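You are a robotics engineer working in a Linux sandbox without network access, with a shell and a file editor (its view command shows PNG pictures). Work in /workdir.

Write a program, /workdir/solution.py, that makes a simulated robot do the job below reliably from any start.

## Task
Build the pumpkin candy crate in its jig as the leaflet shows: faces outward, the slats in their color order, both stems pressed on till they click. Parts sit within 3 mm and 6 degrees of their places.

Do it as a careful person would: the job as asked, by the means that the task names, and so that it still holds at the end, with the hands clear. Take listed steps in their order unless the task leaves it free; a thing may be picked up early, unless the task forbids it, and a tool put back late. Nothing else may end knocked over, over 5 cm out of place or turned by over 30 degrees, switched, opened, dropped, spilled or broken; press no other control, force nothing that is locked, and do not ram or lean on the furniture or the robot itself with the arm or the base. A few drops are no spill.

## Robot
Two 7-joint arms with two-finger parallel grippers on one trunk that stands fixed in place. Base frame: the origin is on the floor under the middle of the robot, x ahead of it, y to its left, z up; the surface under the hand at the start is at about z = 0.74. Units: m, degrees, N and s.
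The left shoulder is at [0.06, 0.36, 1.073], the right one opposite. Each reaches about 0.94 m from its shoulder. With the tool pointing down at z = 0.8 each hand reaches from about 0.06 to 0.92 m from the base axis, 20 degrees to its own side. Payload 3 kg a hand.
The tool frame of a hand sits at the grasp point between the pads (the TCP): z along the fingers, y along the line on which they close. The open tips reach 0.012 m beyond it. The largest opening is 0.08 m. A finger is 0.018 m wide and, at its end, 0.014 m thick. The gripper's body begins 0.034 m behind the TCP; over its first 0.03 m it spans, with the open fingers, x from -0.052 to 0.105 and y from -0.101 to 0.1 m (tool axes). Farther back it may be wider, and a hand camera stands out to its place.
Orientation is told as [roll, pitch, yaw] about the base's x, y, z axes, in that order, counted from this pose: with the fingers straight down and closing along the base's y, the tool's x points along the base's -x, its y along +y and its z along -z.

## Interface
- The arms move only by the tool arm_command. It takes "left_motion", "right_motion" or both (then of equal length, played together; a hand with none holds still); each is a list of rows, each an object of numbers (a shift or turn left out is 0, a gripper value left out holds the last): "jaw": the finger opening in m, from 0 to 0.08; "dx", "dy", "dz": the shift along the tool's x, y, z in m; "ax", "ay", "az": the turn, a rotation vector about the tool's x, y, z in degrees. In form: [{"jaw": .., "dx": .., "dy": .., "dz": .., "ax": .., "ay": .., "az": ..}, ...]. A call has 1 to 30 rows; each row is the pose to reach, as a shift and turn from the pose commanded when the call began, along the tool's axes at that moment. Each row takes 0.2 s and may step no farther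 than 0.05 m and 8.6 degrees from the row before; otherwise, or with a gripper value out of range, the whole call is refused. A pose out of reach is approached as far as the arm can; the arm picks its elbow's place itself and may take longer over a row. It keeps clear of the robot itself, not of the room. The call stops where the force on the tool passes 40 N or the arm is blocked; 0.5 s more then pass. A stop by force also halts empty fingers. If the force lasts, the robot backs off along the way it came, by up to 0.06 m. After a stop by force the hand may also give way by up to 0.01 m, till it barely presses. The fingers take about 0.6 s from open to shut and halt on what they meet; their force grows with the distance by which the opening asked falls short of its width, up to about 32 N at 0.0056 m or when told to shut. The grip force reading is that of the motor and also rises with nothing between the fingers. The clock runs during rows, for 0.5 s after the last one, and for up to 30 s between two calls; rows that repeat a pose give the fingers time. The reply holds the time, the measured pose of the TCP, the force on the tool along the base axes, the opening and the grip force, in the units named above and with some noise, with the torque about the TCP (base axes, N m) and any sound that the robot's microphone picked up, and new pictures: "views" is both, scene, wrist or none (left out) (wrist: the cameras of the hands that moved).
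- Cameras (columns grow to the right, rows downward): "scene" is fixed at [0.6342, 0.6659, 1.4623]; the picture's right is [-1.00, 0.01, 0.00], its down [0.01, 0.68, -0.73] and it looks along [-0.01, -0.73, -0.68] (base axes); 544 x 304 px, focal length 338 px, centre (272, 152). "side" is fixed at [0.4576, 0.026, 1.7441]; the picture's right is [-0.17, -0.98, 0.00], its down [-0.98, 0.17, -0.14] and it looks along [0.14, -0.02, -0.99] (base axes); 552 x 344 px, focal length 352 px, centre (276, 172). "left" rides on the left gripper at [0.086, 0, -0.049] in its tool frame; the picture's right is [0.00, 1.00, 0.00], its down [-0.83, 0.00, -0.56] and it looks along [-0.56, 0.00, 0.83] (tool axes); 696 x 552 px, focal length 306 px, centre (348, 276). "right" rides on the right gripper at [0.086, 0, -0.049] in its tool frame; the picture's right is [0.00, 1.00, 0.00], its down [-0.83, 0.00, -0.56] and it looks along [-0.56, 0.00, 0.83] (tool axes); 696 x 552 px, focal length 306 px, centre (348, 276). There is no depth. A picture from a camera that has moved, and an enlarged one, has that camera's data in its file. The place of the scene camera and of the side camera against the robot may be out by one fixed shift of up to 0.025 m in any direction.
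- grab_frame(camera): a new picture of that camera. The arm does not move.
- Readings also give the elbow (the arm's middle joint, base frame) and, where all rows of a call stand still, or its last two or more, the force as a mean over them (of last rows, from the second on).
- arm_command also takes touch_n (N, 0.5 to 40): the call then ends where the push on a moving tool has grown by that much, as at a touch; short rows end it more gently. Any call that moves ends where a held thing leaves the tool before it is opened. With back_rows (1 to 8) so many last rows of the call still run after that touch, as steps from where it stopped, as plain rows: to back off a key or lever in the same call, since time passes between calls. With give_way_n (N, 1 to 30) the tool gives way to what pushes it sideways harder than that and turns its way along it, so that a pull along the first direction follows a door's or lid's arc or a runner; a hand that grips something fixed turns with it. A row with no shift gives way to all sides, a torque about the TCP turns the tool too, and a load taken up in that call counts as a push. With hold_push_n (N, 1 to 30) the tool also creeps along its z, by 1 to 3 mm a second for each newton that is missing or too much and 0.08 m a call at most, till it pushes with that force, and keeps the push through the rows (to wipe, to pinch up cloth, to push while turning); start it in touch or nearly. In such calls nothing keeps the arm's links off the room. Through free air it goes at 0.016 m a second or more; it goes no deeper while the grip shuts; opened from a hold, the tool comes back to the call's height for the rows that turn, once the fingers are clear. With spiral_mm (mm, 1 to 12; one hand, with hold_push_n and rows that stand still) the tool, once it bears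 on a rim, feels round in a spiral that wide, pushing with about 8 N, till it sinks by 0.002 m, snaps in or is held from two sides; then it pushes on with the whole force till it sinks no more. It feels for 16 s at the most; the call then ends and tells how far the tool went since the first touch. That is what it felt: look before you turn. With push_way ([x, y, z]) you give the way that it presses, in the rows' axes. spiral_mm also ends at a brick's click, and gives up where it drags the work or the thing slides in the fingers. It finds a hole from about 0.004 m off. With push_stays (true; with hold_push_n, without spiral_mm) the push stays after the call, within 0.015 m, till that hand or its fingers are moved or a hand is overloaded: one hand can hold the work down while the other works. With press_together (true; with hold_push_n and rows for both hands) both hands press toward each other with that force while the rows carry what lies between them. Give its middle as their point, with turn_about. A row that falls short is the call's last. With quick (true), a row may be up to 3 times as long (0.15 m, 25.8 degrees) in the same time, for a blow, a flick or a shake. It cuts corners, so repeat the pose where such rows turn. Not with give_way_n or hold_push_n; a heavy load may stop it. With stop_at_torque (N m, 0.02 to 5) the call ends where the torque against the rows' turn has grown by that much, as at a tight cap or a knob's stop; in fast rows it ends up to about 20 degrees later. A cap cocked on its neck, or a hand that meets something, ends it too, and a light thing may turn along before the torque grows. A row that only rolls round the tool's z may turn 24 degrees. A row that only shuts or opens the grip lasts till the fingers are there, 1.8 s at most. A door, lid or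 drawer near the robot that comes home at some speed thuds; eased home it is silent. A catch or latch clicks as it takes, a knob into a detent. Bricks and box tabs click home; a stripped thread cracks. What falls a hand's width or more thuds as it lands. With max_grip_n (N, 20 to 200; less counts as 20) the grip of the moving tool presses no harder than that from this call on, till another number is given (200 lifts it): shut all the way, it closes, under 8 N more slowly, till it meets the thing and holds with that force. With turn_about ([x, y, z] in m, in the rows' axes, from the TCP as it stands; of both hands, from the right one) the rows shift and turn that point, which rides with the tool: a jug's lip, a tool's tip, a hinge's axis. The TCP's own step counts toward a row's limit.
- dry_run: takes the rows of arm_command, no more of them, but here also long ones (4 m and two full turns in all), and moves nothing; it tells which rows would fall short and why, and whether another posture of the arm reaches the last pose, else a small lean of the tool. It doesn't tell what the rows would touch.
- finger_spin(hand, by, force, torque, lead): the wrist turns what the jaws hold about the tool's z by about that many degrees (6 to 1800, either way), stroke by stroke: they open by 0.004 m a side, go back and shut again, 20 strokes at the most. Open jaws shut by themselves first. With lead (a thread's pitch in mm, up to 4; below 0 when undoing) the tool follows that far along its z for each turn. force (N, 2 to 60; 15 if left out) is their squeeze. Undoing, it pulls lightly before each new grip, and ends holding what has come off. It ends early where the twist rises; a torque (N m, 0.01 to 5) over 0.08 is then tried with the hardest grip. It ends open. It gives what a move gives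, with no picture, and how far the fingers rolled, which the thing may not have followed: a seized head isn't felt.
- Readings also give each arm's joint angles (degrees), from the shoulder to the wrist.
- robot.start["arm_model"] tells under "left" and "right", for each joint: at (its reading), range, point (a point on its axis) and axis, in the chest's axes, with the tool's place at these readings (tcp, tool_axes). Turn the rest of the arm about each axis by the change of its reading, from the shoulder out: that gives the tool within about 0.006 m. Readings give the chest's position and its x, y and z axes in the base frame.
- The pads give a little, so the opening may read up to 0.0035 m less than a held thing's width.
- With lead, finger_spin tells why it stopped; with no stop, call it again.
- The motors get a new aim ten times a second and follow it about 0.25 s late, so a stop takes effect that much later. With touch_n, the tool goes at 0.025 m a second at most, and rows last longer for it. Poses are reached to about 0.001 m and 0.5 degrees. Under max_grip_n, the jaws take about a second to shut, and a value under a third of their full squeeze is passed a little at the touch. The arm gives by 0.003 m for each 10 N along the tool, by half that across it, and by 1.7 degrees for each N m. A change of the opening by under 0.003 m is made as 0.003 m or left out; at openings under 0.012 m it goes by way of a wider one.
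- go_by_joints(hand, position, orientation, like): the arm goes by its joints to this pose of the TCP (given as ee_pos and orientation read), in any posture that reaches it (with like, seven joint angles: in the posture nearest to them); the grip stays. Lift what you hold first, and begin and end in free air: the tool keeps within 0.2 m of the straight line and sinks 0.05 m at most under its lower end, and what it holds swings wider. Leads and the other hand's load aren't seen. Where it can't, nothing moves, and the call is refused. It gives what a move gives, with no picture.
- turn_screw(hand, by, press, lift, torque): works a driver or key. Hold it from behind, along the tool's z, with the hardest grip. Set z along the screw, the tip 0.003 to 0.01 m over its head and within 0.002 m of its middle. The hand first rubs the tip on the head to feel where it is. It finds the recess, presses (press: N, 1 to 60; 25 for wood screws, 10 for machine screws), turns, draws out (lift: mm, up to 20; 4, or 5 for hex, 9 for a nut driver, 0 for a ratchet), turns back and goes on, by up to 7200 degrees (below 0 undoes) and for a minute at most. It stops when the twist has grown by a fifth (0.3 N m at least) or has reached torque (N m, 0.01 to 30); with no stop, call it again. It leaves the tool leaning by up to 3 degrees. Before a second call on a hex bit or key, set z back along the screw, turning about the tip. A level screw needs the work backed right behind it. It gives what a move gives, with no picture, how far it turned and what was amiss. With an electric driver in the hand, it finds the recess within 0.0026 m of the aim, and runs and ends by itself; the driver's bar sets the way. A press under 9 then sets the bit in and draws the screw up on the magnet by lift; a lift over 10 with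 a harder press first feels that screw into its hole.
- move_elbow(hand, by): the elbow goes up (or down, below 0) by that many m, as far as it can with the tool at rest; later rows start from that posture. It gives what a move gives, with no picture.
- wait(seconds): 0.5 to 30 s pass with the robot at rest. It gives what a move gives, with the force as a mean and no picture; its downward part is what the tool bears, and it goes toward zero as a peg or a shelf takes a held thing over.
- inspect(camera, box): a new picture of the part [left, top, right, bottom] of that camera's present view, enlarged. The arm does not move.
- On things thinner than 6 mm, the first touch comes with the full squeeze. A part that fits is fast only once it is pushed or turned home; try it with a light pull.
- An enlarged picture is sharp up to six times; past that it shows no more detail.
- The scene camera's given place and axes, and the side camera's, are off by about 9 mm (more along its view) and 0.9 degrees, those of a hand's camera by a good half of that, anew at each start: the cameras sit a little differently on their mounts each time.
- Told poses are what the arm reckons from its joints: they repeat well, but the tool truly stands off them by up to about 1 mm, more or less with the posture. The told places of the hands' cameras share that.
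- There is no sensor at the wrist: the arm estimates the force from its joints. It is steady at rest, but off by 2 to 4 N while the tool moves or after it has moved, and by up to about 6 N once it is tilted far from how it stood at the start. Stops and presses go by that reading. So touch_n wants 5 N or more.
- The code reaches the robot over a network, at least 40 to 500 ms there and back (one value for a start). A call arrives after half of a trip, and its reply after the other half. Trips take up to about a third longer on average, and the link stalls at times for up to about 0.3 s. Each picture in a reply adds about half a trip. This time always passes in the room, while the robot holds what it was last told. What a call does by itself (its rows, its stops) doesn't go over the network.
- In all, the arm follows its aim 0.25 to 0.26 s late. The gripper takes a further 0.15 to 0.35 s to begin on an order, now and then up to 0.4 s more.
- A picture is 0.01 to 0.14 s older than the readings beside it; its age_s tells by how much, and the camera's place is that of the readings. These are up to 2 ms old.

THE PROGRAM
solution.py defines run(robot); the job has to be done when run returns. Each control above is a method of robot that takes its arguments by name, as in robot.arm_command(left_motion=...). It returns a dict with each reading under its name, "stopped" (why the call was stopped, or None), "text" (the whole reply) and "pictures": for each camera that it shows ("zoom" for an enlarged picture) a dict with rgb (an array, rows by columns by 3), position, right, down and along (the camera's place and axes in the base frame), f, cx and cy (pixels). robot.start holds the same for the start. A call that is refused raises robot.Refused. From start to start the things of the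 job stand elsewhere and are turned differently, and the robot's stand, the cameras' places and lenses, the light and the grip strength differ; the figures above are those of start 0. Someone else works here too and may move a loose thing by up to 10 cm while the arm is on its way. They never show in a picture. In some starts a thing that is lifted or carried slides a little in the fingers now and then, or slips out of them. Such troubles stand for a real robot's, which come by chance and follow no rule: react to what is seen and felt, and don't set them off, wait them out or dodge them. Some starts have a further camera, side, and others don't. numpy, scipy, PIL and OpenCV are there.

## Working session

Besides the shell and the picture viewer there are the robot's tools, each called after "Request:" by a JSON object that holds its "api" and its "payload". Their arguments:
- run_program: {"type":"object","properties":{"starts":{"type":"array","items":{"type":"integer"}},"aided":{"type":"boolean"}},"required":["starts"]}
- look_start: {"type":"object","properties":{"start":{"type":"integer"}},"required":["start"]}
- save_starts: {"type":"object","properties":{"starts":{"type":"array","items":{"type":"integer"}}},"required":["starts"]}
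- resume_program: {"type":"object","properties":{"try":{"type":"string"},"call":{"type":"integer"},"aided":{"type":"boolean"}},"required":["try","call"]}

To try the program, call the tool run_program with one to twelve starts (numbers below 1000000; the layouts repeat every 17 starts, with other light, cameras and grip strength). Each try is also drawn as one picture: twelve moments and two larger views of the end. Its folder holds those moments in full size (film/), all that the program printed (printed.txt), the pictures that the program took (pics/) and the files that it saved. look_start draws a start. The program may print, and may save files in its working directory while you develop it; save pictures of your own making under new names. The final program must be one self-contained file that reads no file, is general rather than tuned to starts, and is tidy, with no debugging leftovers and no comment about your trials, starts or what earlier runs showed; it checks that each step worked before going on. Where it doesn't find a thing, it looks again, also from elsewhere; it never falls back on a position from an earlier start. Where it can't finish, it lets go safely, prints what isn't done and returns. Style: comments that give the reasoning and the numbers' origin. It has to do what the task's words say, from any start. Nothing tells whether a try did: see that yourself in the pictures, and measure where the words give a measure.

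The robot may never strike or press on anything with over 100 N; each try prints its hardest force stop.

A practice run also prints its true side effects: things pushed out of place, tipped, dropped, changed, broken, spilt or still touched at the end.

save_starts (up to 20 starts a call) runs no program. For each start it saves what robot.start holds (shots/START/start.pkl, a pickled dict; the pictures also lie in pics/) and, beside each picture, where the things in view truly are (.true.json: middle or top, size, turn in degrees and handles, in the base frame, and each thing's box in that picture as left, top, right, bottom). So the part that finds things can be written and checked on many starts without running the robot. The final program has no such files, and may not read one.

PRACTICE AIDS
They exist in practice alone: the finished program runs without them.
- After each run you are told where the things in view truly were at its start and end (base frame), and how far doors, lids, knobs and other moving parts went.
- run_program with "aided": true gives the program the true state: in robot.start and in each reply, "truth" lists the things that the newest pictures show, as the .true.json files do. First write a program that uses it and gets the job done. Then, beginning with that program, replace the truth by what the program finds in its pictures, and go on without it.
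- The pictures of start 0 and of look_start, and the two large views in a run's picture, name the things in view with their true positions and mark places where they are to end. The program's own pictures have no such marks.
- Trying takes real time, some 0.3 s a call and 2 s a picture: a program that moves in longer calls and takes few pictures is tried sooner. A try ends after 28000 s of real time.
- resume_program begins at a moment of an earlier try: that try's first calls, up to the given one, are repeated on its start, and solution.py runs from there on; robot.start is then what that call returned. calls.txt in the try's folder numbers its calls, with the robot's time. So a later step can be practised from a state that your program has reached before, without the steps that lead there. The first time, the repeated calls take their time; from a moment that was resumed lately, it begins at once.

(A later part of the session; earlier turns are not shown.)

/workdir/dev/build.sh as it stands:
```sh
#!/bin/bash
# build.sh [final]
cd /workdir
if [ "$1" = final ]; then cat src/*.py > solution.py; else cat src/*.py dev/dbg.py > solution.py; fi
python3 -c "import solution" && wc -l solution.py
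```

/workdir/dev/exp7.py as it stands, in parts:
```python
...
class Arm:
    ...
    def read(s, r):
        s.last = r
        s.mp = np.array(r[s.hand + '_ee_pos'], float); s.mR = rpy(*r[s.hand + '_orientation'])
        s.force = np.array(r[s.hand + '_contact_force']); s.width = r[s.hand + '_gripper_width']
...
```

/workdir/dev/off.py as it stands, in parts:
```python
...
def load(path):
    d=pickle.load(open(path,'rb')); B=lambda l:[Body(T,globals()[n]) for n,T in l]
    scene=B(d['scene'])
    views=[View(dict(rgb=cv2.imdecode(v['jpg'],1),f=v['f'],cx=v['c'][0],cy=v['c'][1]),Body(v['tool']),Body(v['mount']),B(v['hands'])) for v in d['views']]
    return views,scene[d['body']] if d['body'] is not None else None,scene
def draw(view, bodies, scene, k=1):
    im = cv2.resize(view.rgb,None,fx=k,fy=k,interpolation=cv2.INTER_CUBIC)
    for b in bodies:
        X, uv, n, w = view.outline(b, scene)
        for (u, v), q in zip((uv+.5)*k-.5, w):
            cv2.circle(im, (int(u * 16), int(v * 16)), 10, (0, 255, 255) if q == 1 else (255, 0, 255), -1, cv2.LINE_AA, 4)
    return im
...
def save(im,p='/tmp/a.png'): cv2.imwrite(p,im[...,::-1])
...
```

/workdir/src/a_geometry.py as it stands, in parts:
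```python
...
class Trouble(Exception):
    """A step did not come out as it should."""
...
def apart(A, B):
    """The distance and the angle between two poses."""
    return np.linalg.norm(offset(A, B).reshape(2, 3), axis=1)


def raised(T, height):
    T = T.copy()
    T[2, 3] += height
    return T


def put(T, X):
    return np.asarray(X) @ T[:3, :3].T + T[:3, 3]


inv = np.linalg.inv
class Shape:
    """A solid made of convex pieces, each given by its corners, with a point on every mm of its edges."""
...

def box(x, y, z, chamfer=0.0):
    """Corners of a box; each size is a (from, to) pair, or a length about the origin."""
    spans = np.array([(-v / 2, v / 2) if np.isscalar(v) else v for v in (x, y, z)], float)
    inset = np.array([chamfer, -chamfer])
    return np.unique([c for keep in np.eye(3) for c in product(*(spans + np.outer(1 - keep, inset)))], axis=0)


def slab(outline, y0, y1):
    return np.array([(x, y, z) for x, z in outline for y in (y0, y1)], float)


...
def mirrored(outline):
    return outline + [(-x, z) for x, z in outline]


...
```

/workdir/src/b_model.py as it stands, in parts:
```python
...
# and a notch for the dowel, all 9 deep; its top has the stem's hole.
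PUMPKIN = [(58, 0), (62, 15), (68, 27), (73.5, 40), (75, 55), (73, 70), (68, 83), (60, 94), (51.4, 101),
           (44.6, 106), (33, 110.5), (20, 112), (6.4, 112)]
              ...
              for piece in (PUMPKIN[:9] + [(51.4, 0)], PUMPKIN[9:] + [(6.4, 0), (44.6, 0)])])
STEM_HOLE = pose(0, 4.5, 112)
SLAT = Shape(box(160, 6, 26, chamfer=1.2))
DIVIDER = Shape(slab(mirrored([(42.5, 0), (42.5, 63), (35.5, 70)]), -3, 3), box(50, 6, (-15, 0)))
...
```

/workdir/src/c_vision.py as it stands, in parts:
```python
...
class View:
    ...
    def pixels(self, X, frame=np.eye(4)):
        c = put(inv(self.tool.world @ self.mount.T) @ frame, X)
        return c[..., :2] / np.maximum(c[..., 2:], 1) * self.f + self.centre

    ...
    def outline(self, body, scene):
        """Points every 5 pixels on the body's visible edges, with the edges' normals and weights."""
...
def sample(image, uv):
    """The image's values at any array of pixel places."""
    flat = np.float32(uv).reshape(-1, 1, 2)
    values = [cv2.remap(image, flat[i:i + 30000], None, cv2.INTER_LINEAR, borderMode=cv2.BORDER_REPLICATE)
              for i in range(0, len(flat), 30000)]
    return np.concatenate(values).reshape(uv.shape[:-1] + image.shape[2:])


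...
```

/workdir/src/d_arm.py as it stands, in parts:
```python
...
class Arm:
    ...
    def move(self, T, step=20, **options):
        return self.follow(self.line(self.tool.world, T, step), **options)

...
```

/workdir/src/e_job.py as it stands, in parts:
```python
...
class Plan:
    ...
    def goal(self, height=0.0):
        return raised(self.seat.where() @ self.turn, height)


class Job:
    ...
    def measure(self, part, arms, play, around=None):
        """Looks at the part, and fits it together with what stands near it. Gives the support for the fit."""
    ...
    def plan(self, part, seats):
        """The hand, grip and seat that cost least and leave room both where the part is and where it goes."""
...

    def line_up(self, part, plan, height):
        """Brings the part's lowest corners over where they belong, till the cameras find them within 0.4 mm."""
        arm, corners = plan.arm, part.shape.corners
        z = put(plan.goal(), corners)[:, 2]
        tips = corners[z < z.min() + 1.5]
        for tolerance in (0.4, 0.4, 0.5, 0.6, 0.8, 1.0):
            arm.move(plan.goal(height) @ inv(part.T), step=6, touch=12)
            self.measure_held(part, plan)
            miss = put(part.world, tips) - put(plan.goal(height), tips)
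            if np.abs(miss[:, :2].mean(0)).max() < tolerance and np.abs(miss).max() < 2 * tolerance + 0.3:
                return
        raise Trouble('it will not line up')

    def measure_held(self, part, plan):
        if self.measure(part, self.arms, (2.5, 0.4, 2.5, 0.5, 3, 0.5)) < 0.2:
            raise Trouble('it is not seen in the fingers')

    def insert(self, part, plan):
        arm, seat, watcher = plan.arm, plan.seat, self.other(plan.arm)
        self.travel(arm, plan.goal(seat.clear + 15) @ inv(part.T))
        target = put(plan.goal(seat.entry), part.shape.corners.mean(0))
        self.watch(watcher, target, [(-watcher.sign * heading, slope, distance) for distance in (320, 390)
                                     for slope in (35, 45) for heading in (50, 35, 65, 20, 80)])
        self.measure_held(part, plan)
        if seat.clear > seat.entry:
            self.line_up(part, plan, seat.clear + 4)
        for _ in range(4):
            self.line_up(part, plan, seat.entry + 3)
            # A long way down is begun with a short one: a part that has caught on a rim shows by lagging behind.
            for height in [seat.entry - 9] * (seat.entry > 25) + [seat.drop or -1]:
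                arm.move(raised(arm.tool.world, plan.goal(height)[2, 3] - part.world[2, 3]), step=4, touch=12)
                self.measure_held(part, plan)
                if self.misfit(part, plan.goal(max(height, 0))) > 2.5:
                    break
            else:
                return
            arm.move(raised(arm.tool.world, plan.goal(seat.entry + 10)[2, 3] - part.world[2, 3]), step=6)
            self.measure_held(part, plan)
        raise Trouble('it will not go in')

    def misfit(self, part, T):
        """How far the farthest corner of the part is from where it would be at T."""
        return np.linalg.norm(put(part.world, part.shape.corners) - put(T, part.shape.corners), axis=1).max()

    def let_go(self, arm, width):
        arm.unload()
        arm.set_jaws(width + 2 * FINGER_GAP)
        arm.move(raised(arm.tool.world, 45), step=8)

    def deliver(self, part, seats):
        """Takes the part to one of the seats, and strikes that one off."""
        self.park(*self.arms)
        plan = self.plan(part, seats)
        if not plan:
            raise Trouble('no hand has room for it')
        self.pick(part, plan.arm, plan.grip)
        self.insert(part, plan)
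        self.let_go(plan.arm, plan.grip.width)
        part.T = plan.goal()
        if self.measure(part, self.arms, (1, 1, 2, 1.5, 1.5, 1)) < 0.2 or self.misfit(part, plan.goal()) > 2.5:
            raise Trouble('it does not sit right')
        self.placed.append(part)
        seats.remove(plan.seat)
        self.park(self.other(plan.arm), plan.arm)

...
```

View /tmp/a.png

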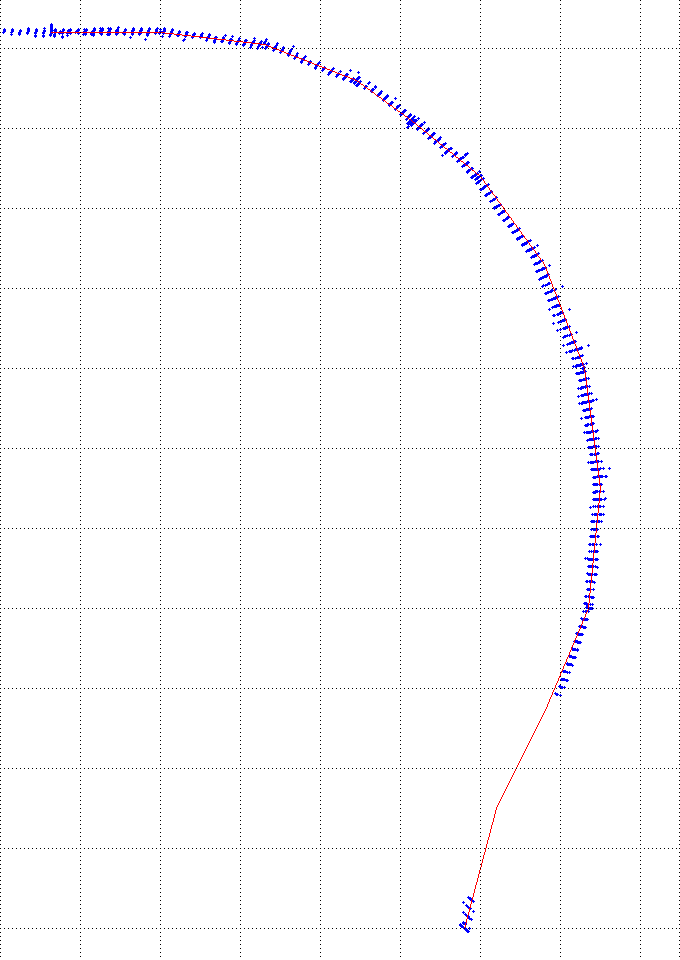

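```bash
cd /workdir; python3 - <<'E'
s=open('src/b_model.py').read()
a=s.index('PUMPKIN = ['); b=s.index('STEM_HOLE')
s=s[:a]+'''PUMPKIN = [(58, 0), (69, 26), (73.4, 39.5), (74.8, 54), (72.8, 70), (67.5, 82.5), (59.7, 93.8), (51.4, 101),
           (44.6, 106), (34, 110), (20, 112), (6.4, 112)]
END = Shape(slab(mirrored(PUMPKIN), -1, 10), box(60, 20, (-15, 0)), box(12.8, (-10, -1), (0, 98.5)),
            *[slab([(s * x, z) for x, z in piece], -10, -1) for s in (-1, 1)
              for piece in (PUMPKIN[:8] + [(51.4, 0)], PUMPKIN[8:] + [(6.4, 0), (44.6, 0)])])
'''+s[b:]
s=s.replace("SLAT = Shape(box(160, 6, 26, chamfer=1.2))","SLAT = Shape(np.vstack([box(160, 6, 24), box(158, 4, 26)]))")
open('src/b_model.py','w').write(s)
s=open('src/a_geometry.py').read()
a=s.index('def box('); b=s.index('def slab(')
s=s[:a]+'''def box(*sizes):
    """Corners of a box; each size is a (from, to) pair, or a length about the origin."""
    return np.array(list(product(*[(-v / 2, v / 2) if np.isscalar(v) else v for v in sizes])), float)


'''+s[b:]
open('src/a_geometry.py','w').write(s)
s=open('src/e_job.py').read()
a=s.index('    def line_up('); b=s.index('    def measure_held(')
s=s[:a]+'''    def line_up(self, part, plan, height):
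        """Brings the part over its seat, till the cameras find it within the joint's play of 0.4 mm."""
        for tolerance in (0.4, 0.5, 0.6, 0.7, 0.8, 1.0):
            plan.arm.move(plan.goal(height) @ inv(part.T), step=6, touch=12)
            self.measure_held(part, plan)
            miss = part.miss(plan.goal(height))
            if np.abs(miss[:, :2].mean(0)).max() < tolerance and np.abs(miss).max() < tolerance + 0.8:
                return
        raise Trouble('it will not line up')

'''+s[b:]
a=s.index('    def misfit('); b=s.index('    def let_go(')
s=s[:a]+s[b:]
s=s.replace("if self.misfit(part, plan.goal(max(height, 0))) > 2.5:","if not part.sits(plan.goal(max(height, 0))):")
s=s.replace("self.measure(part, self.arms, (1, 1, 2, 1.5, 1.5, 1)) < 0.2 or self.misfit(part, plan.goal()) > 2.5:","self.measure(part, self.arms, (0.7, 0.5, 2, 0.7, 1, 0.4)) < 0.2 or not part.sits(plan.goal()):")
s=s.replace('''    def let_go(self, arm, width):''','''    def let_go(self, arm, width, rise):''').replace("arm.move(raised(arm.tool.world, 45), step=8)","arm.move(raised(arm.tool.world, rise), step=10)").replace("self.let_go(plan.arm, plan.grip.width)","self.let_go(plan.arm, plan.grip.width, plan.seat.clear + 30)")
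open('src/e_job.py','w').write(s)
s=open('src/b_model.py').read()
s=s.rstrip('\n')+'''

    def miss(self, goal):
        """How far the corners that go in first, the lowest ones, are from where they would be at the goal."""
        there = put(goal, self.shape.corners)
        return (put(self.world, self.shape.corners) - there)[there[:, 2] < there[:, 2].min() + 1.5]

    def sits(self, goal):
        """Whether it is at the goal, with something in hand on the task's 3 mm and 6 degrees."""
        return np.abs(self.miss(goal)).max() < 2.5 and apart(self.world, goal)[1] < 5


'''
open('src/b_model.py','w').write(s)
E
dev/build.sh
```

```text
976 solution.py
```

Request:
{"api": "run_program", "payload": {"starts": [2,5,10,1]}}

```text
start 2: the program ran to its end; ended at 140 s after 70 calls; force stops 0; side effects: cr end2 is still touched; picture: runs/011_start2/film.png
truly, at the start (base frame, m): pumpkin end middle [0.766, -0.13, 0.815], turned 90.0 degrees; crate divider middle [0.606, -0.13, 0.794], turned -90.0 degrees; pumpkin end middle [0.766, -0.215, 0.815], turned -90.0 degrees; crate divider middle [0.606, -0.215, 0.794], turned -90.0 degrees; black crate slat middle [0.66, 0.295, 0.765], turned -90.0 degrees; black crate slat middle [0.786, 0.295, 0.765], turned -90.0 degrees; green crate slat middle [0.576, 0.295, 0.765], turned -90.0 degrees; green crate slat middle [0.702, 0.295, 0.765], turned -90.0 degrees; purple crate slat middle [0.618, 0.295, 0.765], turned -90.0 degrees; purple crate slat middle [0.744, 0.295, 0.765], turned -90.0 degrees; dowel handle middle [0.595, 0.06, 0.765], turned -90.0 degrees; pumpkin stem middle [0.596, 0.182, 0.772], turned -90.0 degrees; pumpkin stem middle [0.643, -0.074, 0.76], turned 159.0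 degrees; pumpkin lid middle [0.786, -0.365, 0.777], turned -90.0 degrees; plywood bat middle [0.858, -0.365, 0.776], turned -90.0 degrees; hopper tube middle [0.928, -0.365, 0.81], turned -90.0 degrees
truly, at the end (base frame, m): pumpkin end middle [0.751, -0.021, 0.817], turned -90.0 degrees; crate divider middle [0.606, -0.13, 0.794], turned -90.0 degrees; pumpkin end middle [0.766, -0.215, 0.84], turned -90.0 degrees; crate divider middle [0.606, -0.215, 0.794], turned -90.0 degrees; black crate slat middle [0.66, 0.295, 0.765], turned -90.0 degrees; black crate slat middle [0.786, 0.295, 0.765], turned -90.0 degrees; green crate slat middle [0.576, 0.295, 0.765], turned -90.0 degrees; green crate slat middle [0.702, 0.295, 0.765], turned -90.0 degrees; purple crate slat middle [0.618, 0.295, 0.765], turned -90.0 degrees; purple crate slat middle [0.744, 0.295, 0.765], turned -90.0 degrees; dowel handle middle [0.595, 0.06, 0.765], turned -90.0 degrees; pumpkin stem middle [0.596, 0.182, 0.772], turned -90.0 degrees; pumpkin stem middle [0.643, -0.074, 0.76], turned 159.0 degrees; pumpkin lid middle [0.786, -0.365, 0.777], turned -90.0 degrees; plywood bat middle [0.858, -0.365, 0.776], turned -90.0 degrees; hopper parts board middle [0.876, -0.365, 0.75], turned -90.0 degrees
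placed 1 calls 70 cpu 18 | [   18] call 70 TROUBLE there is no free way for the right hand | Not finished: there is no free way for the right hand

start 5: the program ran to its end; ended at 190 s after 114 calls; force stops 0; side effects: none; picture: runs/011_start5/film.png
truly, at the start (base frame, m): pumpkin end middle [0.766, -0.28, 0.815], turned 90.0 degrees; crate divider middle [0.606, -0.28, 0.794], turned -90.0 degrees; pumpkin end middle [0.766, -0.365, 0.815], turned -90.0 degrees; crate divider middle [0.606, -0.365, 0.794], turned -90.0 degrees; black crate slat middle [0.66, 0.145, 0.765], turned -90.0 degrees; black crate slat middle [0.786, 0.145, 0.765], turned -90.0 degrees; green crate slat middle [0.576, 0.145, 0.765], turned -90.0 degrees; green crate slat middle [0.702, 0.145, 0.765], turned -90.0 degrees; purple crate slat middle [0.618, 0.145, 0.765], turned -90.0 degrees; purple crate slat middle [0.744, 0.145, 0.765], turned -90.0 degrees; dowel handle middle [0.595, -0.09, 0.765], turned -90.0 degrees; pumpkin stem middle [0.596, 0.032, 0.772], turned -90.0 degrees; pumpkin stem middle [0.681, -0.225, 0.76], turned 19.0 degrees; crate assembly board middle [0.701, -0.09, 0.753], turned -90.0 degrees; crate floor middle [0.751, -0.09, 0.759], turned -90.0 degrees; folded orange t-shirt middle [0.706, 0.396, 0.771], turned -89.0 degrees
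truly, at the end (base frame, m): pumpkin end middle [0.75, -0.007, 0.817], turned 90.0 degrees; crate divider middle [0.606, -0.28, 0.794], turned -90.0 degrees; pumpkin end middle [0.751, -0.171, 0.817], turned -90.0 degrees; crate divider middle [0.606, -0.365, 0.794], turned -90.0 degrees; black crate slat middle [0.702, -0.088, 0.782], turned -90.0 degrees; black crate slat middle [0.786, 0.145, 0.765], turned -90.0 degrees; green crate slat middle [0.576, 0.145, 0.765], turned -90.0 degrees; green crate slat middle [0.702, 0.145, 0.765], turned -90.0 degrees; purple crate slat middle [0.618, 0.145, 0.765], turned -90.0 degrees; purple crate slat middle [0.744, 0.145, 0.765], turned -90.0 degrees; dowel handle middle [0.595, -0.09, 0.765], turned -90.0 degrees; pumpkin stem middle [0.596, 0.032, 0.772], turned -90.0 degrees; pumpkin stem middle [0.681, -0.225, 0.76], turned 19.0 degrees
placed 3 calls 114 cpu 27 | [   27] call 114 TROUBLE no hand has room for it | Not finished: no hand has room for it

start 10: the program ran to its end; ended at 788 s after 375 calls; force stops 0; side effects: none; picture: runs/011_start10/film.png
truly, at the start (base frame, m): pumpkin end middle [0.766, -0.23, 0.815], turned 90.0 degrees; crate divider middle [0.606, -0.23, 0.794], turned -90.0 degrees; pumpkin end middle [0.766, -0.315, 0.815], turned -90.0 degrees; crate divider middle [0.606, -0.315, 0.794], turned -90.0 degrees; black crate slat middle [0.66, 0.195, 0.765], turned -90.0 degrees; black crate slat middle [0.786, 0.195, 0.765], turned -90.0 degrees; green crate slat middle [0.576, 0.195, 0.765], turned -90.0 degrees; green crate slat middle [0.702, 0.195, 0.765], turned -90.0 degrees; purple crate slat middle [0.618, 0.195, 0.765], turned -90.0 degrees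; purple crate slat middle [0.744, 0.195, 0.765], turned -90.0 degrees; dowel handle middle [0.595, -0.04, 0.765], turned -90.0 degrees; pumpkin stem middle [0.596, 0.082, 0.772], turned -90.0 degrees; pumpkin stem middle [0.638, -0.181, 0.76], turned -18.0 degrees; crate floor middle [0.751, -0.04, 0.759], turned -90.0 degrees; folded orange t-shirt middle [0.706, 0.446, 0.771], turned -89.0 degrees; crate assembly board middle [0.701, -0.04, 0.753], turned -90.0 degrees
truly, at the end (base frame, m): pumpkin end middle [0.751, 0.043, 0.817], turned 90.0 degrees; crate divider middle [0.75, -0.063, 0.796], turned -90.0 degrees; pumpkin end middle [0.751, -0.121, 0.817], turned -90.0 degrees; crate divider middle [0.75, -0.015, 0.796], turned -90.0 degrees; black crate slat middle [0.798, -0.039, 0.782], turned -90.0 degrees; black crate slat middle [0.703, -0.039, 0.782], turned -90.0 degrees; green crate slat middle [0.799, -0.039, 0.808], turned -90.0 degrees; green crate slat middle [0.703, -0.039, 0.808], turned -90.0 degrees; purple crate slat middle [0.798, -0.039, 0.834], turned -90.0 degrees; purple crate slat middle [0.703, -0.039, 0.834], turned -90.0 degrees; dowel handle middle [0.751, -0.038, 0.873], turned -90.0 degrees; pumpkin stem middle [0.596, 0.082, 0.772], turned -90.0 degrees; pumpkin stem middle [0.639, -0.181, 0.76], turned -19.0 degrees
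placed 11 calls 375 cpu 85 |

start 1: the program ran to its end; ended at 206 s after 121 calls; force stops 0; side effects: none; picture: runs/011_start1/film.png
truly, at the start (base frame, m): pumpkin end middle [0.766, -0.18, 0.815], turned 90.0 degrees; crate divider middle [0.606, -0.18, 0.794], turned -90.0 degrees; pumpkin end middle [0.766, -0.265, 0.815], turned -90.0 degrees; crate divider middle [0.606, -0.265, 0.794], turned -90.0 degrees; black crate slat middle [0.66, 0.245, 0.765], turned -90.0 degrees; black crate slat middle [0.786, 0.245, 0.765], turned -90.0 degrees; green crate slat middle [0.576, 0.245, 0.765], turned -90.0 degrees; green crate slat middle [0.702, 0.245, 0.765], turned -90.0 degrees; purple crate slat middle [0.618, 0.245, 0.765], turned -90.0 degrees; purple crate slat middle [0.744, 0.245, 0.765], turned -90.0 degrees; dowel handle middle [0.595, 0.01, 0.765], turned -90.0 degrees; pumpkin stem middle [0.596, 0.132, 0.772], turned -90.0 degrees; pumpkin stem middle [0.919, -0.128, 0.751], turned -172.0 degrees; crate assembly board middle [0.701, 0.01, 0.753], turned -90.0 degrees; crate floor middle [0.751, 0.01, 0.759], turned -90.0 degrees; pumpkin lid middle [0.786, -0.415, 0.777], turned -90.0 degrees
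truly, at the end (base frame, m): pumpkin end middle [0.751, 0.093, 0.817], turned 90.0 degrees; crate divider middle [0.606, -0.18, 0.794], turned -90.0 degrees; pumpkin end middle [0.751, -0.071, 0.817], turned -90.0 degrees; crate divider middle [0.606, -0.265, 0.794], turned -90.0 degrees; black crate slat middle [0.66, 0.245, 0.765], turned -90.0 degrees; black crate slat middle [0.703, 0.01, 0.782], turned -90.0 degrees; green crate slat middle [0.576, 0.245, 0.765], turned -90.0 degrees; green crate slat middle [0.702, 0.245, 0.765], turned -90.0 degrees; purple crate slat middle [0.618, 0.245, 0.765], turned -90.0 degrees; purple crate slat middle [0.744, 0.245, 0.765], turned -90.0 degrees; dowel handle middle [0.595, 0.01, 0.765], turned -90.0 degrees; pumpkin stem middle [0.596, 0.132, 0.772], turned -90.0 degrees; pumpkin stem middle [0.919, -0.128, 0.751], turned -172.0 degrees
placed 3 calls 121 cpu 28 | [   28] call 121 TROUBLE no hand has room for it | Not finished: no hand has room for it
```

```bash
cd /workdir; for s in 2 5 1; do echo == $s; grep -E "plan|dry|TROUBLE|kit|STOP" runs/011_start$s/log.txt | cut -c1-230 | awk '!(/dry/ && n++>5)'; done; echo == 10; grep -E "plan|TROUBLE|off seat|touch|STOP" runs/011_start10/log.txt | cut -c9-150 | tail -n +12 | head -64
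```

```text
== 2
[    9] kit [751.5, 60.3, 769.7, 0.0, -0.1, -0.0] mounts [-0.62  2.77  6.96 -0.37 -0.23  0.26] [-2.34  6.54 -0.09  0.21  0.45 -0.01] 10 views; ends [1, -1]
[   10] call 32 plan end right grip [0.0, 0.0, 89.0, 0.0, -0.0, 0.0] to [0.0, -82.0, 89.0, 0.0, -0.0, 180.0] slack 64 37 room 8 8
[   17] call 65 plan end right grip [0.0, 0.0, 89.0, 0.0, 20.0, 180.0] to [0.0, 82.0, 89.0, 0.0, 20.0, 180.0] slack 12 4 room 4.1 4.1
[   18] call 70 TROUBLE there is no free way for the right hand
== 5
[    9] kit [751.5, -89.3, 769.3, 0.0, -0.0, 0.0] mounts [ 0.58  0.31 -4.58  0.1  -0.2  -0.36] [ -2.81  -1.01 -11.55   0.27   0.64   0.01] 10 views; ends [1, -1]
[   11] call 32 plan end right grip [0.0, 0.0, 89.0, 0.0, -0.0, 0.0] to [0.0, 82.0, 89.0, 0.0, -0.0, 0.0] slack 96 31 room 8 8
[   16] call 61 plan end right grip [0.0, 0.0, 89.0, 0.0, -0.0, 180.0] to [0.0, -82.0, 89.0, 0.0, -0.0, -0.0] slack 100 90 room 8 8
[   21] call 84 plan black slat left grip [40.0, 0.0, 12.0, 0.0, -0.0, 180.0] to [-48.2, 40.0, 29.0, 0.0, -0.0, -89.9] slack 174 41 room 3.0 1.7
[   27] plan black slat None
[   27] call 114 TROUBLE no hand has room for it
== 1
[    9] kit [751.1, 10.3, 768.9, -0.0, -0.1, -0.0] mounts [ 3.87 -3.72 -1.75 -0.33  0.13  0.04] [ 1.22 -2.77  0.76 -0.33 -0.8  -0.51] 10 views; ends [1, -1]
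[   10] call 32 plan end right grip [0.0, 0.0, 89.0, 0.0, -20.0, 0.0] to [0.0, 82.0, 89.0, 0.0, -20.0, 0.0] slack 140 35 room 4.1 4.1
[   17] call 67 plan end right grip [0.0, 0.0, 89.0, 0.0, -0.0, 180.0] to [0.0, -82.0, 89.0, 0.0, -0.0, -0.0] slack 95 59 room 8 8
[   22] call 94 plan black slat left grip [40.0, 0.0, 12.0, 0.0, 10.0, 180.0] to [-48.2, 39.8, 29.0, 0.0, 10.0, -90.0] slack 66 74 room 3.4 4.9
[   28] plan black slat None
[   28] call 121 TROUBLE no hand has room for it
== 10
    off seat [-0.08  0.01 17.86 -0.   -0.18 -0.33] in hand [-0.15 -0.4   0.18  0.51  0.09  0.35] w 19.900000000000002 F [ 0.51  0.8  -1.23]
    off seat [-0.34 -0.48 -0.06  0.04  0.   -0.26] in hand [-0.14 -0.35  0.21  0.4   0.24  0.31] w 19.900000000000002 F [1.56 0.06 0.43]
call 79 plan end right grip [0.0, 0.0, 89.0, 0.0, -0.0, 180.0] to [0.0, -82.0, 89.0, 0.0, -0.0, -0.0] slack 100 77 room 8 8
    off seat [ 0.83 -1.05 29.62 -0.38 -0.41 -0.33] in hand [-0.02 -0.15 -0.14  0.32 -0.36  0.2 ] w 19.900000000000002 F [-1.08  0.55 -0.93]
    off seat [-0.21 -0.41 17.77 -0.05  0.05  0.15] in hand [ 0.04 -0.17 -0.05  0.32 -0.26  0.22] w 19.900000000000002 F [0.24 0.01 0.15]
    off seat [-0.43 -0.46 17.72 -0.1   0.16  0.18] in hand [ 0.08 -0.16  0.02  0.37 -0.16  0.2 ] w 19.900000000000002 F [0.26 0.03 0.24]
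    off seat [-0.   -0.29  0.04 -0.11  0.24  0.25] in hand [ 0.13 -0.03  0.15  0.22 -0.06  0.07] w 19.900000000000002 F [-0.46 -0.86  0.89]
call 106 plan black slat left grip [40.0, 0.0, 12.0, 0.0, 10.0, 180.0] to [-48.0, 40.3, 29.0, 0.0, 10.0, -90.1] slack 58 49 room 3.4 4.9
    off seat [  0.64  -1.04 122.67  -0.65  -0.89   0.03] in hand [-0.7  -0.75 -0.3  -0.87 -0.69 -0.04] w 5.3 F [0.59 0.24 1.33]
    off seat [ -0.3    0.34 108.92   0.02  -0.15   0.15] in hand [-0.64 -0.74 -0.44 -0.72 -0.46 -0.07] w 5.3 F [ 1.28 -0.25  0.21]
    off seat [-0.29 -0.11 96.98 -0.02 -0.43  0.06] in hand [-0.81 -0.78 -0.8  -1.03 -0.5  -0.06] w 5.3 F [ 1.71  0.25 -1.08]
    off seat [-0.39 -0.3   4.22 -0.17 -0.39  0.09] in hand [-0.64 -0.78 -1.7  -0.85 -0.53 -0.06] w 5.3 F [ 0.84 -1.5  -0.77]
call 134 plan black slat right grip [-40.0, 0.0, 12.0, 0.0, -0.0, 0.0] to [48.2, -40.2, 29.0, 0.0, -0.0, 90.0] slack 11 14 room 2.6 1.5
    off seat [  0.1   -0.41 122.16  -0.13  -1.01  -0.44] in hand [-0.25  0.   -1.63  0.72  0.02  0.25] w 5.0 F [-0.18  2.08 -0.88]
    off seat [  0.17  -0.06 109.35  -0.07   0.01   0.15] in hand [-0.35 -0.02 -1.79  0.55  0.08  0.24] w 5.0 F [-1.01 -0.34  1.25]
    off seat [ 0.31 -1.13 96.54 -0.01 -0.36  0.01] in hand [ 0.01  0.01 -1.13  1.01  0.01  0.29] w 5.0 F [ 0.6  -0.76 -0.11]
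    off seat [ 0.03 -0.52  3.13  0.19 -0.27 -0.01] in hand [ 0.02 -0.04 -0.91  1.29  0.15  0.34] w 5.0 F [-0.37  0.26  0.43]
call 164 plan green slat left grip [32.0, 0.0, 9.0, 0.0, -0.0, 180.0] to [-48.1, 32.6, 48.0, 0.0, -0.0, -90.1] slack 145 65 room 5.8 7.6
    off seat [ 0.56 -0.25 95.8   0.42 -0.48  0.07] in hand [-0.18 -0.78 -1.24 -0.29  0.14  0.16] w 5.3 F [1.29 0.38 0.85]
    off seat [-0.15  0.24 82.74 -0.04 -0.24  0.2 ] in hand [ 0.15 -0.7  -0.87 -0.36  0.08  0.05] w 5.3 F [1.24 0.22 0.44]
    off seat [-0.18 -0.15 71.49 -0.69  0.51  0.13] in hand [ 0.07 -0.72 -0.77  0.4  -0.54  0.09] w 5.3 F [ 1.06 -1.05  0.28]
    off seat [ 0.28 -0.03  0.33 -0.29  0.04  0.  ] in hand [ 0.06 -0.7  -0.2   0.03 -0.04  0.04] w 5.3 F [-0.07  0.37  3.78]
call 192 plan green slat right grip [-32.0, 0.0, 9.0, 0.0, -10.0, 0.0] to [48.0, -31.7, 48.0, 0.0, -10.0, 90.0] slack 89 24 room 6.5 8
    off seat [ 0.44  1.08 97.41 -0.52 -0.49 -0.21] in hand [ 0.61 -0.09 -1.01  0.2   0.13  0.2 ] w 5.3 F [0.14 0.58 0.96]
    off seat [ 0.07  0.1  82.63  0.14  0.36  0.4 ] in hand [ 0.75 -0.03 -1.08  0.2   0.09  0.12] w 5.3 F [-0.34  0.32  0.19]
    off seat [ 0.3  -0.57 70.16  0.39  0.28  0.21] in hand [ 1.44 -0.07 -0.67  0.42 -0.2   0.26] w 5.3 F [0.52 0.31 0.44]
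    off seat [ 0.56 -1.03 -0.79 -0.48 -0.38 -0.  ] in hand [ 1.49 -0.17 -0.5   0.96  0.66  0.22] w 5.3 F [-0.55 -0.01  1.24]
call 219 plan purple slat left grip [0.0, 0.0, 9.0, 0.0, -0.0, 180.0] to [-47.9, 0.8, 74.0, 0.0, -0.0, -89.9] slack 97 50 room 8 8
    off seat [ 0.16  1.27 69.48  0.35 -0.04 -0.02] in hand [ 0.71 -0.55 -0.32 -0.31  0.38 -0.19] w 5.3 F [ 0.97  0.01 -0.1 ]
    off seat [ 0.04 -0.05 57.26 -0.32 -0.1  -0.02] in hand [ 0.78 -0.57 -0.41 -0.34  0.29 -0.18] w 5.3 F [1.94 0.56 0.14]
    off seat [ 0.06 -0.13 44.69 -0.07 -0.18  0.01] in hand [ 0.62 -0.59 -0.34 -0.44  0.5  -0.17] w 5.3 F [ 0.09  1.68 -0.73]
    off seat [ 0.17  0.4  -0.31 -0.36 -0.81  0.  ] in hand [ 1.02 -0.57  0.39 -0.93 -0.11 -0.05] w 5.3 F [-0.44 -0.33  3.02]
call 245 plan purple slat right grip [-20.0, 0.0, 9.0, 0.0, -20.0, 0.0] to [48.3, -19.9, 74.0, -0.0, -20.0, 90.0] slack 68 32 room 8 7.2
    off seat [-0.16 -1.87 69.5  -0.83 -0.46 -0.2 ] in hand [ 0.71  0.05 -1.4   0.71  0.52 -0.09] w 5.3 F [1.43 0.15 0.21]
    off seat [-0.43 -0.4  57.51 -0.1  -0.48 -0.12] in hand [ 0.7   0.09 -1.4   0.74  0.54 -0.15] w 5.3 F [-0.14  0.58  1.32]
    off seat [ 0.29  0.33 56.42  0.18  0.04 -0.21] in hand [ 0.6   0.09 -1.2   0.67  0.65 -0.12] w 5.3 F [0.04 0.74 0.67]
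    off seat [ 0.31  0.36 45.12  0.38  0.26 -0.23] in hand [ 0.64  0.03 -0.88  0.49  0.51 -0.02] w 5.3 F [-0.8   0.3   1.37]
    off seat [-0.44 -0.34  0.67  0.04 -0.06  0.2 ] in hand [ 0.68 -0.03 -0.78  0.97  0.68 -0.12] w 5.3 F [-0.81 -0.36  3.72]
call 275 plan divider right grip [0.0, 0.0, 73.0, 0.0, -0.0, 0.0] to [0.0, -24.0, 81.0, 0.0, -0.0, 0.0] slack 246 56 room 8 3.6
    off seat [ -1.41   1.64 108.14   0.22   0.12   0.4 ] in hand [ 0.77  0.05  0.12 -0.17  0.2  -0.06] w 5.0 F [ 0.04  1.02 -0.17]
    off seat [-0.27 -0.55 96.81 -0.2   0.06  0.07] in hand [ 0.92  0.12  0.18 -0.08 -0.13 -0.2 ] w 5.0 F [-0.11  0.49 -1.32]
    off seat [ 0.06 -0.29 96.67  0.11 -0.23 -0.02] in hand [ 0.83  0.1   0.11 -0.02 -0.08 -0.14] w 5.0 F [-0.16  0.71 -0.86]
    off seat [ 0.42 -0.31 18.09 -0.06  0.42  0.05] in hand [-0.    0.03 -0.11 -0.08  0.37 -0.13] w 5.0 F [-0.02  0.13  1.01]
    off seat [ 0.32 -0.72  7.82 -0.21  0.4   0.04] in hand [-0.07  0.06 -0.11  0.11  0.37 -0.12] w 5.0 F [-0.01  0.71 -0.03]
call 305 plan divider right grip [0.0, 0.0, 73.0, 0.0, -0.0, 0.0] to [0.0, 24.0, 81.0, 0.0, -0.0, 0.0] slack 259 36 room 8 3.5
    off seat [ -0.84  -0.04 107.71  -0.21  -0.18  -0.28] in hand [ 1.05 -0.08 -0.36  0.03 -0.05  0.13] w 5.0 F [0.19 0.44 0.26]
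    off seat [ 0.05 -0.83 97.29 -0.22 -0.2  -0.25] in hand [ 1.01 -0.04 -0.47  0.13 -0.14  0.1 ] w 5.0 F [ 0.15 -0.59  0.07]
    off seat [ 0.34  0.3  97.2   0.09  0.18  0.31] in hand [ 0.98 -0.01 -0.37  0.13 -0.14  0.04] w 5.0 F [-0.29 -0.12 -0.24]
    off seat [ 0.42 -0.56 17.4   0.03 -0.1   0.25] in hand [ 0.62  0.03 -0.43  0.26 -0.24  0.15] w 5.0 F [-0.22  1.39 -0.35]
    off seat [-0.38  0.02 18.28 -0.03  0.31 -0.26] in hand [ 0.08  0.02 -0.34  0.33  0.19  0.15] w 5.0 F [ 0.28  0.74 -0.79]
    off seat [-0.27 -0.33  7.67 -0.09 -0.09 -0.07] in hand [ 0.69  0.06 -0.61  0.34 -0.2   0.  ] w 5.0 F [0.62 0.74 0.8 ]
call 338 plan dowel right grip [0.0, 0.0, 1.0, 0.0, -0.0, 0.0] to [0.2, -0.3, 105.5, 0.0, -0.0, 90.2] slack 175 46 room 4.0 8
    off seat [ 0.45  0.76 29.59  0.28 -0.02  0.47] in hand [-1.65 -0.02 -1.14  0.01 -0.23  0.04] w 10.6 F [-0.71  1.34 -1.55]
    off seat [ 0.07 -1.32 16.14 -0.16 -0.03 -0.09] in hand [ 0.05 -0.1  -0.67  0.01  0.12  0.13] w 10.6 F [1.12 0.71 0.43]
    off seat [-0.21 -1.2  16.49  0.13 -0.06 -0.07] in hand [ 1.37 -0.07 -1.    0.02 -0.2   0.11] w 10.6 F [-0.41  0.78 -0.56]
    off seat [ 0.45  1.49 16.42  0.02 -0.06 -0.09] in hand [-0.46 -0.08 -0.94  0.03 -0.12  0.11] w 10.6 F [-1.25  1.36 -0.36]
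    off seat [-0.32 -1.32 17.65  0.28 -0.08 -0.03] in hand [ 1.56 -0.05 -1.17  0.02 -0.37  0.09] w 10.6 F [-1.08  1.66 -0.65]
    off seat [ 0.38  1.33 16.02 -0.43  0.28 -0.06] in hand [-0.46 -0.08 -0.94  0.03 -0.14  0.12] w 10.6 F [-1.23  0.93 -0.06]
    off seat [-0.42  0.58 15.96 -0.01 -0.09 -0.1 ] in hand [-0.46 -0.08 -0.89  0.05 -0.1   0.12] w 10.6 F [-0.37  0.82  0.02]
    off seat [-0.33  0.45  1.3   0.44 -0.24 -0.01] in hand [-0.18  0.   -1.07  0.08 -0.46  0.04] w 10.6 F [-0.34 -0.07  3.12]
```

```bash
cd /workdir; grep -E "v0.*dowel" runs/011_start10/log.txt | cut -c9-80; cat > /tmp/p.py <<'E'
exec(open('dev/off.py').read())
f=sorted(glob.glob('runs/011_start10/v*.pkl'))[-5]
V,b,S=load(f)
top=np.hstack([draw(v,[b]+[s for s in S if s.shape is END],S) for v in V])
cr=[]
for v in V:
    for x in (-80,80):
        c=v.pixels([x,0,0],b.world).astype(int).clip(43,np.array([696,552])-44)
        cr.append(draw(v,[b],S,4)[c[1]*4-170:c[1]*4+170,c[0]*4-174+2:c[0]*4+174-2])
cr=np.hstack(cr); save(np.vstack([top[:,:cr.shape[1]],cr]))
E
python3 /tmp/p.py
```

```text
  v076 support 0.44 dowel [-155.7, -0.3, -3.8, 0.0, -0.1, 90.0] bias [ 0
  v077 support 0.61 dowel [0.4, 0.9, 134.1, -0.0, -0.3, 90.5] bias [-0.8
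  v078 support 0.62 dowel [0.1, -1.2, 120.6, -0.0, 0.2, 89.8] bias [-1.1
  v079 support 0.61 dowel [-0.2, -1.0, 121.0, -0.1, -0.1, 89.9] bias [-1
  v080 support 0.63 dowel [0.5, 1.7, 120.9, -0.1, -0.0, 89.9] bias [-1.2
  v081 support 0.60 dowel [-0.3, -1.1, 122.1, -0.1, -0.3, 89.9] bias [-1
  v082 support 0.64 dowel [0.4, 1.4, 120.5, 0.3, 0.4, 89.9] bias [-1.18 
  v083 support 0.64 dowel [-0.4, 0.8, 120.5, -0.1, 0.0, 89.9] bias [-1.2
  v084 support 0.66 dowel [-0.3, 0.5, 105.8, -0.2, -0.4, 90.0] bias [-1.
  v085 support 0.69 dowel [-0.2, -0.7, 105.8, 0.1, 0.5, 89.9] bias [-1.0
```

View /tmp/a.png

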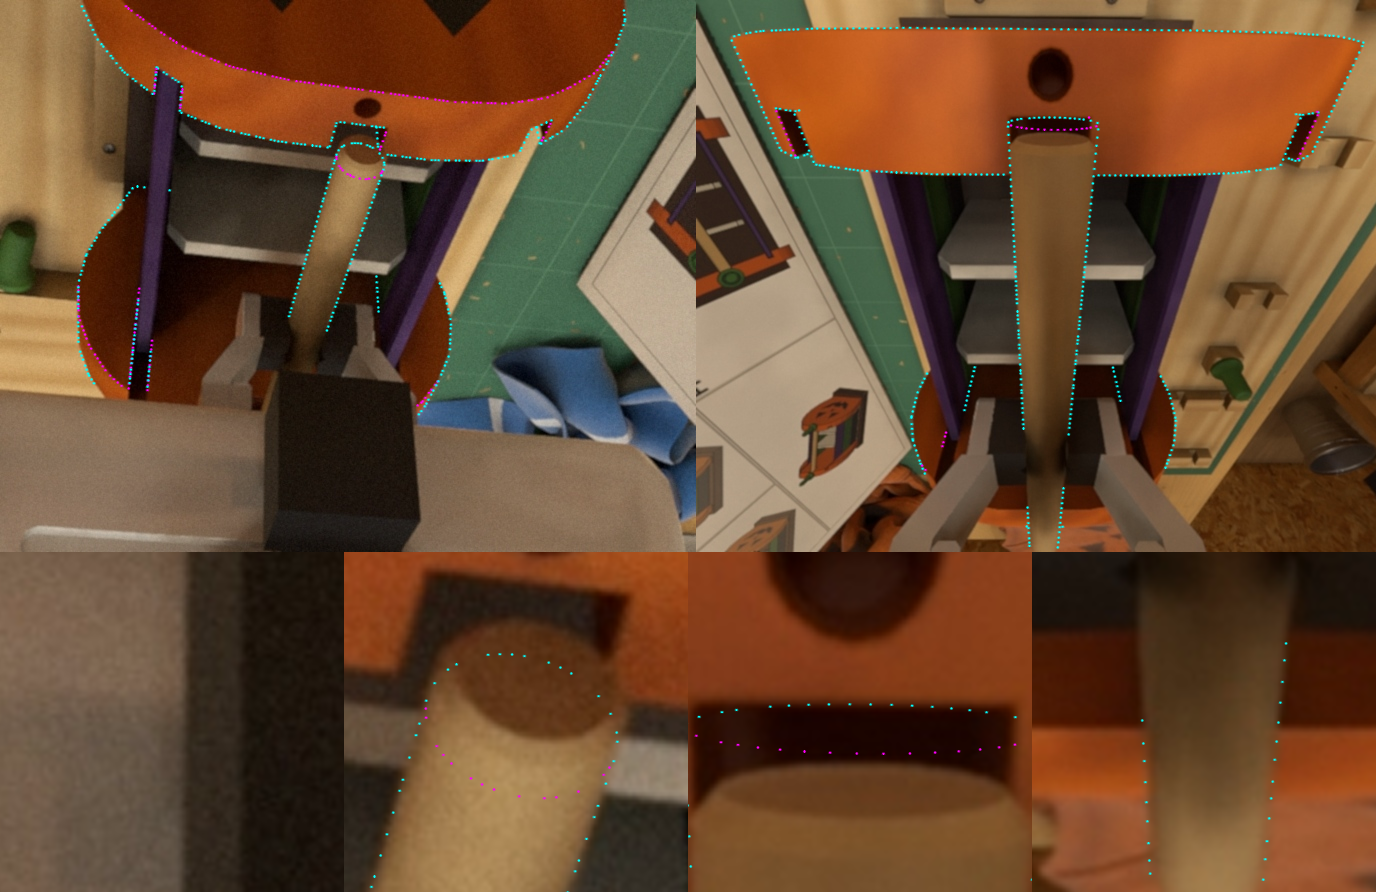

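```bash
cd /workdir; cat > /tmp/p.py <<'E'
exec(open('dev/off.py').read())
from collections import defaultdict
for st in (10,2,5,1):
    acc=defaultdict(list)
    for f in sorted(glob.glob(f'runs/011_start{st}/v*.pkl'))[1::2]:
        V,b,S=load(f)
        for v in V:
            side=tuple(v.mount.T[:3,3].round(0))
            for i,body in enumerate(S):
                if i in (0,1,7,9,11,12,13,17):
                    X,uv,n,w=v.outline(body,S)
                    if len(X)<10: continue
                    c=v.pixels(X*0.97+0.03*body.shape.corners.mean(0),body.world)-uv
                    n=n*np.sign((c*n).sum(1))[:,None]
                    col=sample(cv2.blur(v.image,(2,2)),uv+2*n)
                    acc[i,side].append(np.c_[col[:,0]-col[:,1],col[:,2]-col[:,1],col[:,1]])
    print(st)
    for (i,side),a in sorted(acc.items()):
        a=np.vstack(a); print('  ',{0:'floor',1:'board',7:'end',9:'div',11:'green',12:'purple',13:'black',17:'dowel'}[i],len(a),np.median(a,0),(np.percentile(a,84,0)-np.percentile(a,16,0))/2,end=' ' if side==sorted(k[1] for k in acc)[0] else '\n')
E
python3 /tmp/p.py
```

```text
10
   floor 5000 [ 0.25 -0.21  4.08] [0.04 0.08 0.39]    floor 5293 [ 0.26 -0.21  4.16] [0.04 0.08 0.41]
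   board 3171 [ 0.18 -0.35  5.08] [0.03 0.03 0.25]    board 3666 [ 0.19 -0.36  5.09] [0.03 0.03 0.14]
   end 7113 [ 0.63 -0.66  4.27] [0.1  0.19 0.27]    end 5283 [ 0.62 -0.53  4.04] [0.12 0.24 0.4 ]
   div 1528 [ 0.14 -0.17  4.63] [0.07 0.08 0.41]    div 1435 [ 0.12 -0.16  4.77] [0.05 0.06 0.44]
   green 2448 [-0.17 -0.5   4.22] [0.08 0.1  0.34]    green 2549 [-0.13 -0.48  4.03] [0.09 0.13 0.41]
   purple 3147 [0.31 0.28 3.94] [0.06 0.15 0.33]    purple 4126 [0.31 0.25 3.96] [0.05 0.14 0.35]
   black 2067 [ 0.13 -0.11  3.67] [0.05 0.08 0.36]    black 2429 [ 0.13 -0.11  3.67] [0.05 0.09 0.34]
   dowel 1034 [ 0.25 -0.39  4.7 ] [0.05 0.06 0.33]    dowel 1311 [ 0.29 -0.42  4.6 ] [0.03 0.05 0.26]
2
   floor 1428 [ 0.27 -0.2   4.07] [0.03 0.07 0.49]    floor 1679 [ 0.28 -0.18  4.34] [0.05 0.07 0.52]
   board 1147 [ 0.19 -0.33  5.08] [0.03 0.04 0.29]    board 791 [ 0.23 -0.35  5.08] [0.03 0.06 0.38]
   end 2154 [ 0.63 -0.56  4.09] [0.08 0.28 0.41]    end 1269 [ 0.64 -0.54  4.36] [0.08 0.17 0.48]
   div 203 [ 0.21 -0.29  4.78] [0.05 0.07 0.25]    div 448 [ 0.24 -0.27  4.8 ] [0.07 0.1  0.28]
   green 526 [-0.12 -0.48  4.33] [0.08 0.07 0.25]    green 411 [-0.08 -0.52  4.16] [0.12 0.08 0.35]
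   purple 491 [0.28 0.24 4.27] [0.05 0.09 0.34]    purple 367 [0.36 0.21 3.85] [0.05 0.17 0.3 ]
   black 460 [ 0.13 -0.13  4.09] [0.06 0.09 0.33]    black 325 [ 0.2  -0.2   3.77] [0.05 0.08 0.29]
   dowel 166 [ 0.24 -0.38  5.01] [0.03 0.03 0.24]    dowel 329 [ 0.28 -0.39  4.92] [0.06 0.07 0.35]
5
   floor 2317 [ 0.27 -0.23  4.36] [0.05 0.07 0.52]    floor 2577 [ 0.29 -0.22  4.38] [0.04 0.07 0.47]
   board 1376 [ 0.16 -0.35  5.41] [0.06 0.05 0.18]    board 1484 [ 0.18 -0.35  5.34] [0.04 0.04 0.17]
   end 1628 [ 0.66 -0.78  4.46] [0.11 0.23 0.24]    end 2051 [ 0.65 -0.61  4.32] [0.1  0.27 0.49]
   div 138 [ 0.23 -0.34  4.99] [0.06 0.07 0.22]    div 252 [ 0.19 -0.27  5.05] [0.07 0.1  0.31]
   green 508 [-0.18 -0.54  4.65] [0.07 0.11 0.27]    green 223 [-0.17 -0.6   4.53] [0.09 0.08 0.24]
   purple 473 [0.3  0.27 4.53] [0.06 0.09 0.35]    purple 258 [0.33 0.27 4.28] [0.05 0.17 0.3 ]
   black 958 [ 0.16 -0.17  3.98] [0.08 0.1  0.4 ]    black 1647 [ 0.15 -0.15  4.05] [0.06 0.08 0.24]
   dowel 383 [ 0.22 -0.42  5.31] [0.07 0.08 0.27]    dowel 272 [ 0.26 -0.43  5.08] [0.04 0.04 0.24]
1
   floor 2747 [ 0.24 -0.2   4.19] [0.04 0.08 0.47]    floor 2311 [ 0.28 -0.21  4.1 ] [0.05 0.07 0.46]
   board 1440 [ 0.16 -0.34  5.2 ] [0.02 0.04 0.15]    board 1698 [ 0.21 -0.36  5.12] [0.04 0.05 0.31]
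   end 1745 [ 0.62 -0.58  4.06] [0.08 0.18 0.25]    end 1620 [ 0.68 -0.64  4.16] [0.1  0.21 0.26]
   div 295 [ 0.15 -0.25  4.94] [0.07 0.1  0.37]    div 123 [ 0.2  -0.29  4.78] [0.05 0.05 0.24]
   green 117 [-0.16 -0.56  4.37] [0.1  0.07 0.3 ]    green 517 [-0.14 -0.51  4.41] [0.07 0.09 0.27]
   purple 151 [0.27 0.24 4.24] [0.11 0.28 0.34]    purple 478 [0.31 0.27 4.33] [0.04 0.08 0.35]
   black 227 [ 0.14 -0.18  3.85] [0.05 0.08 0.28]    black 578 [ 0.15 -0.14  3.76] [0.06 0.06 0.36]
   dowel 284 [ 0.23 -0.42  4.9 ] [0.04 0.04 0.24]    dowel 285 [ 0.25 -0.41  5.  ] [0.06 0.06 0.3 ]
```

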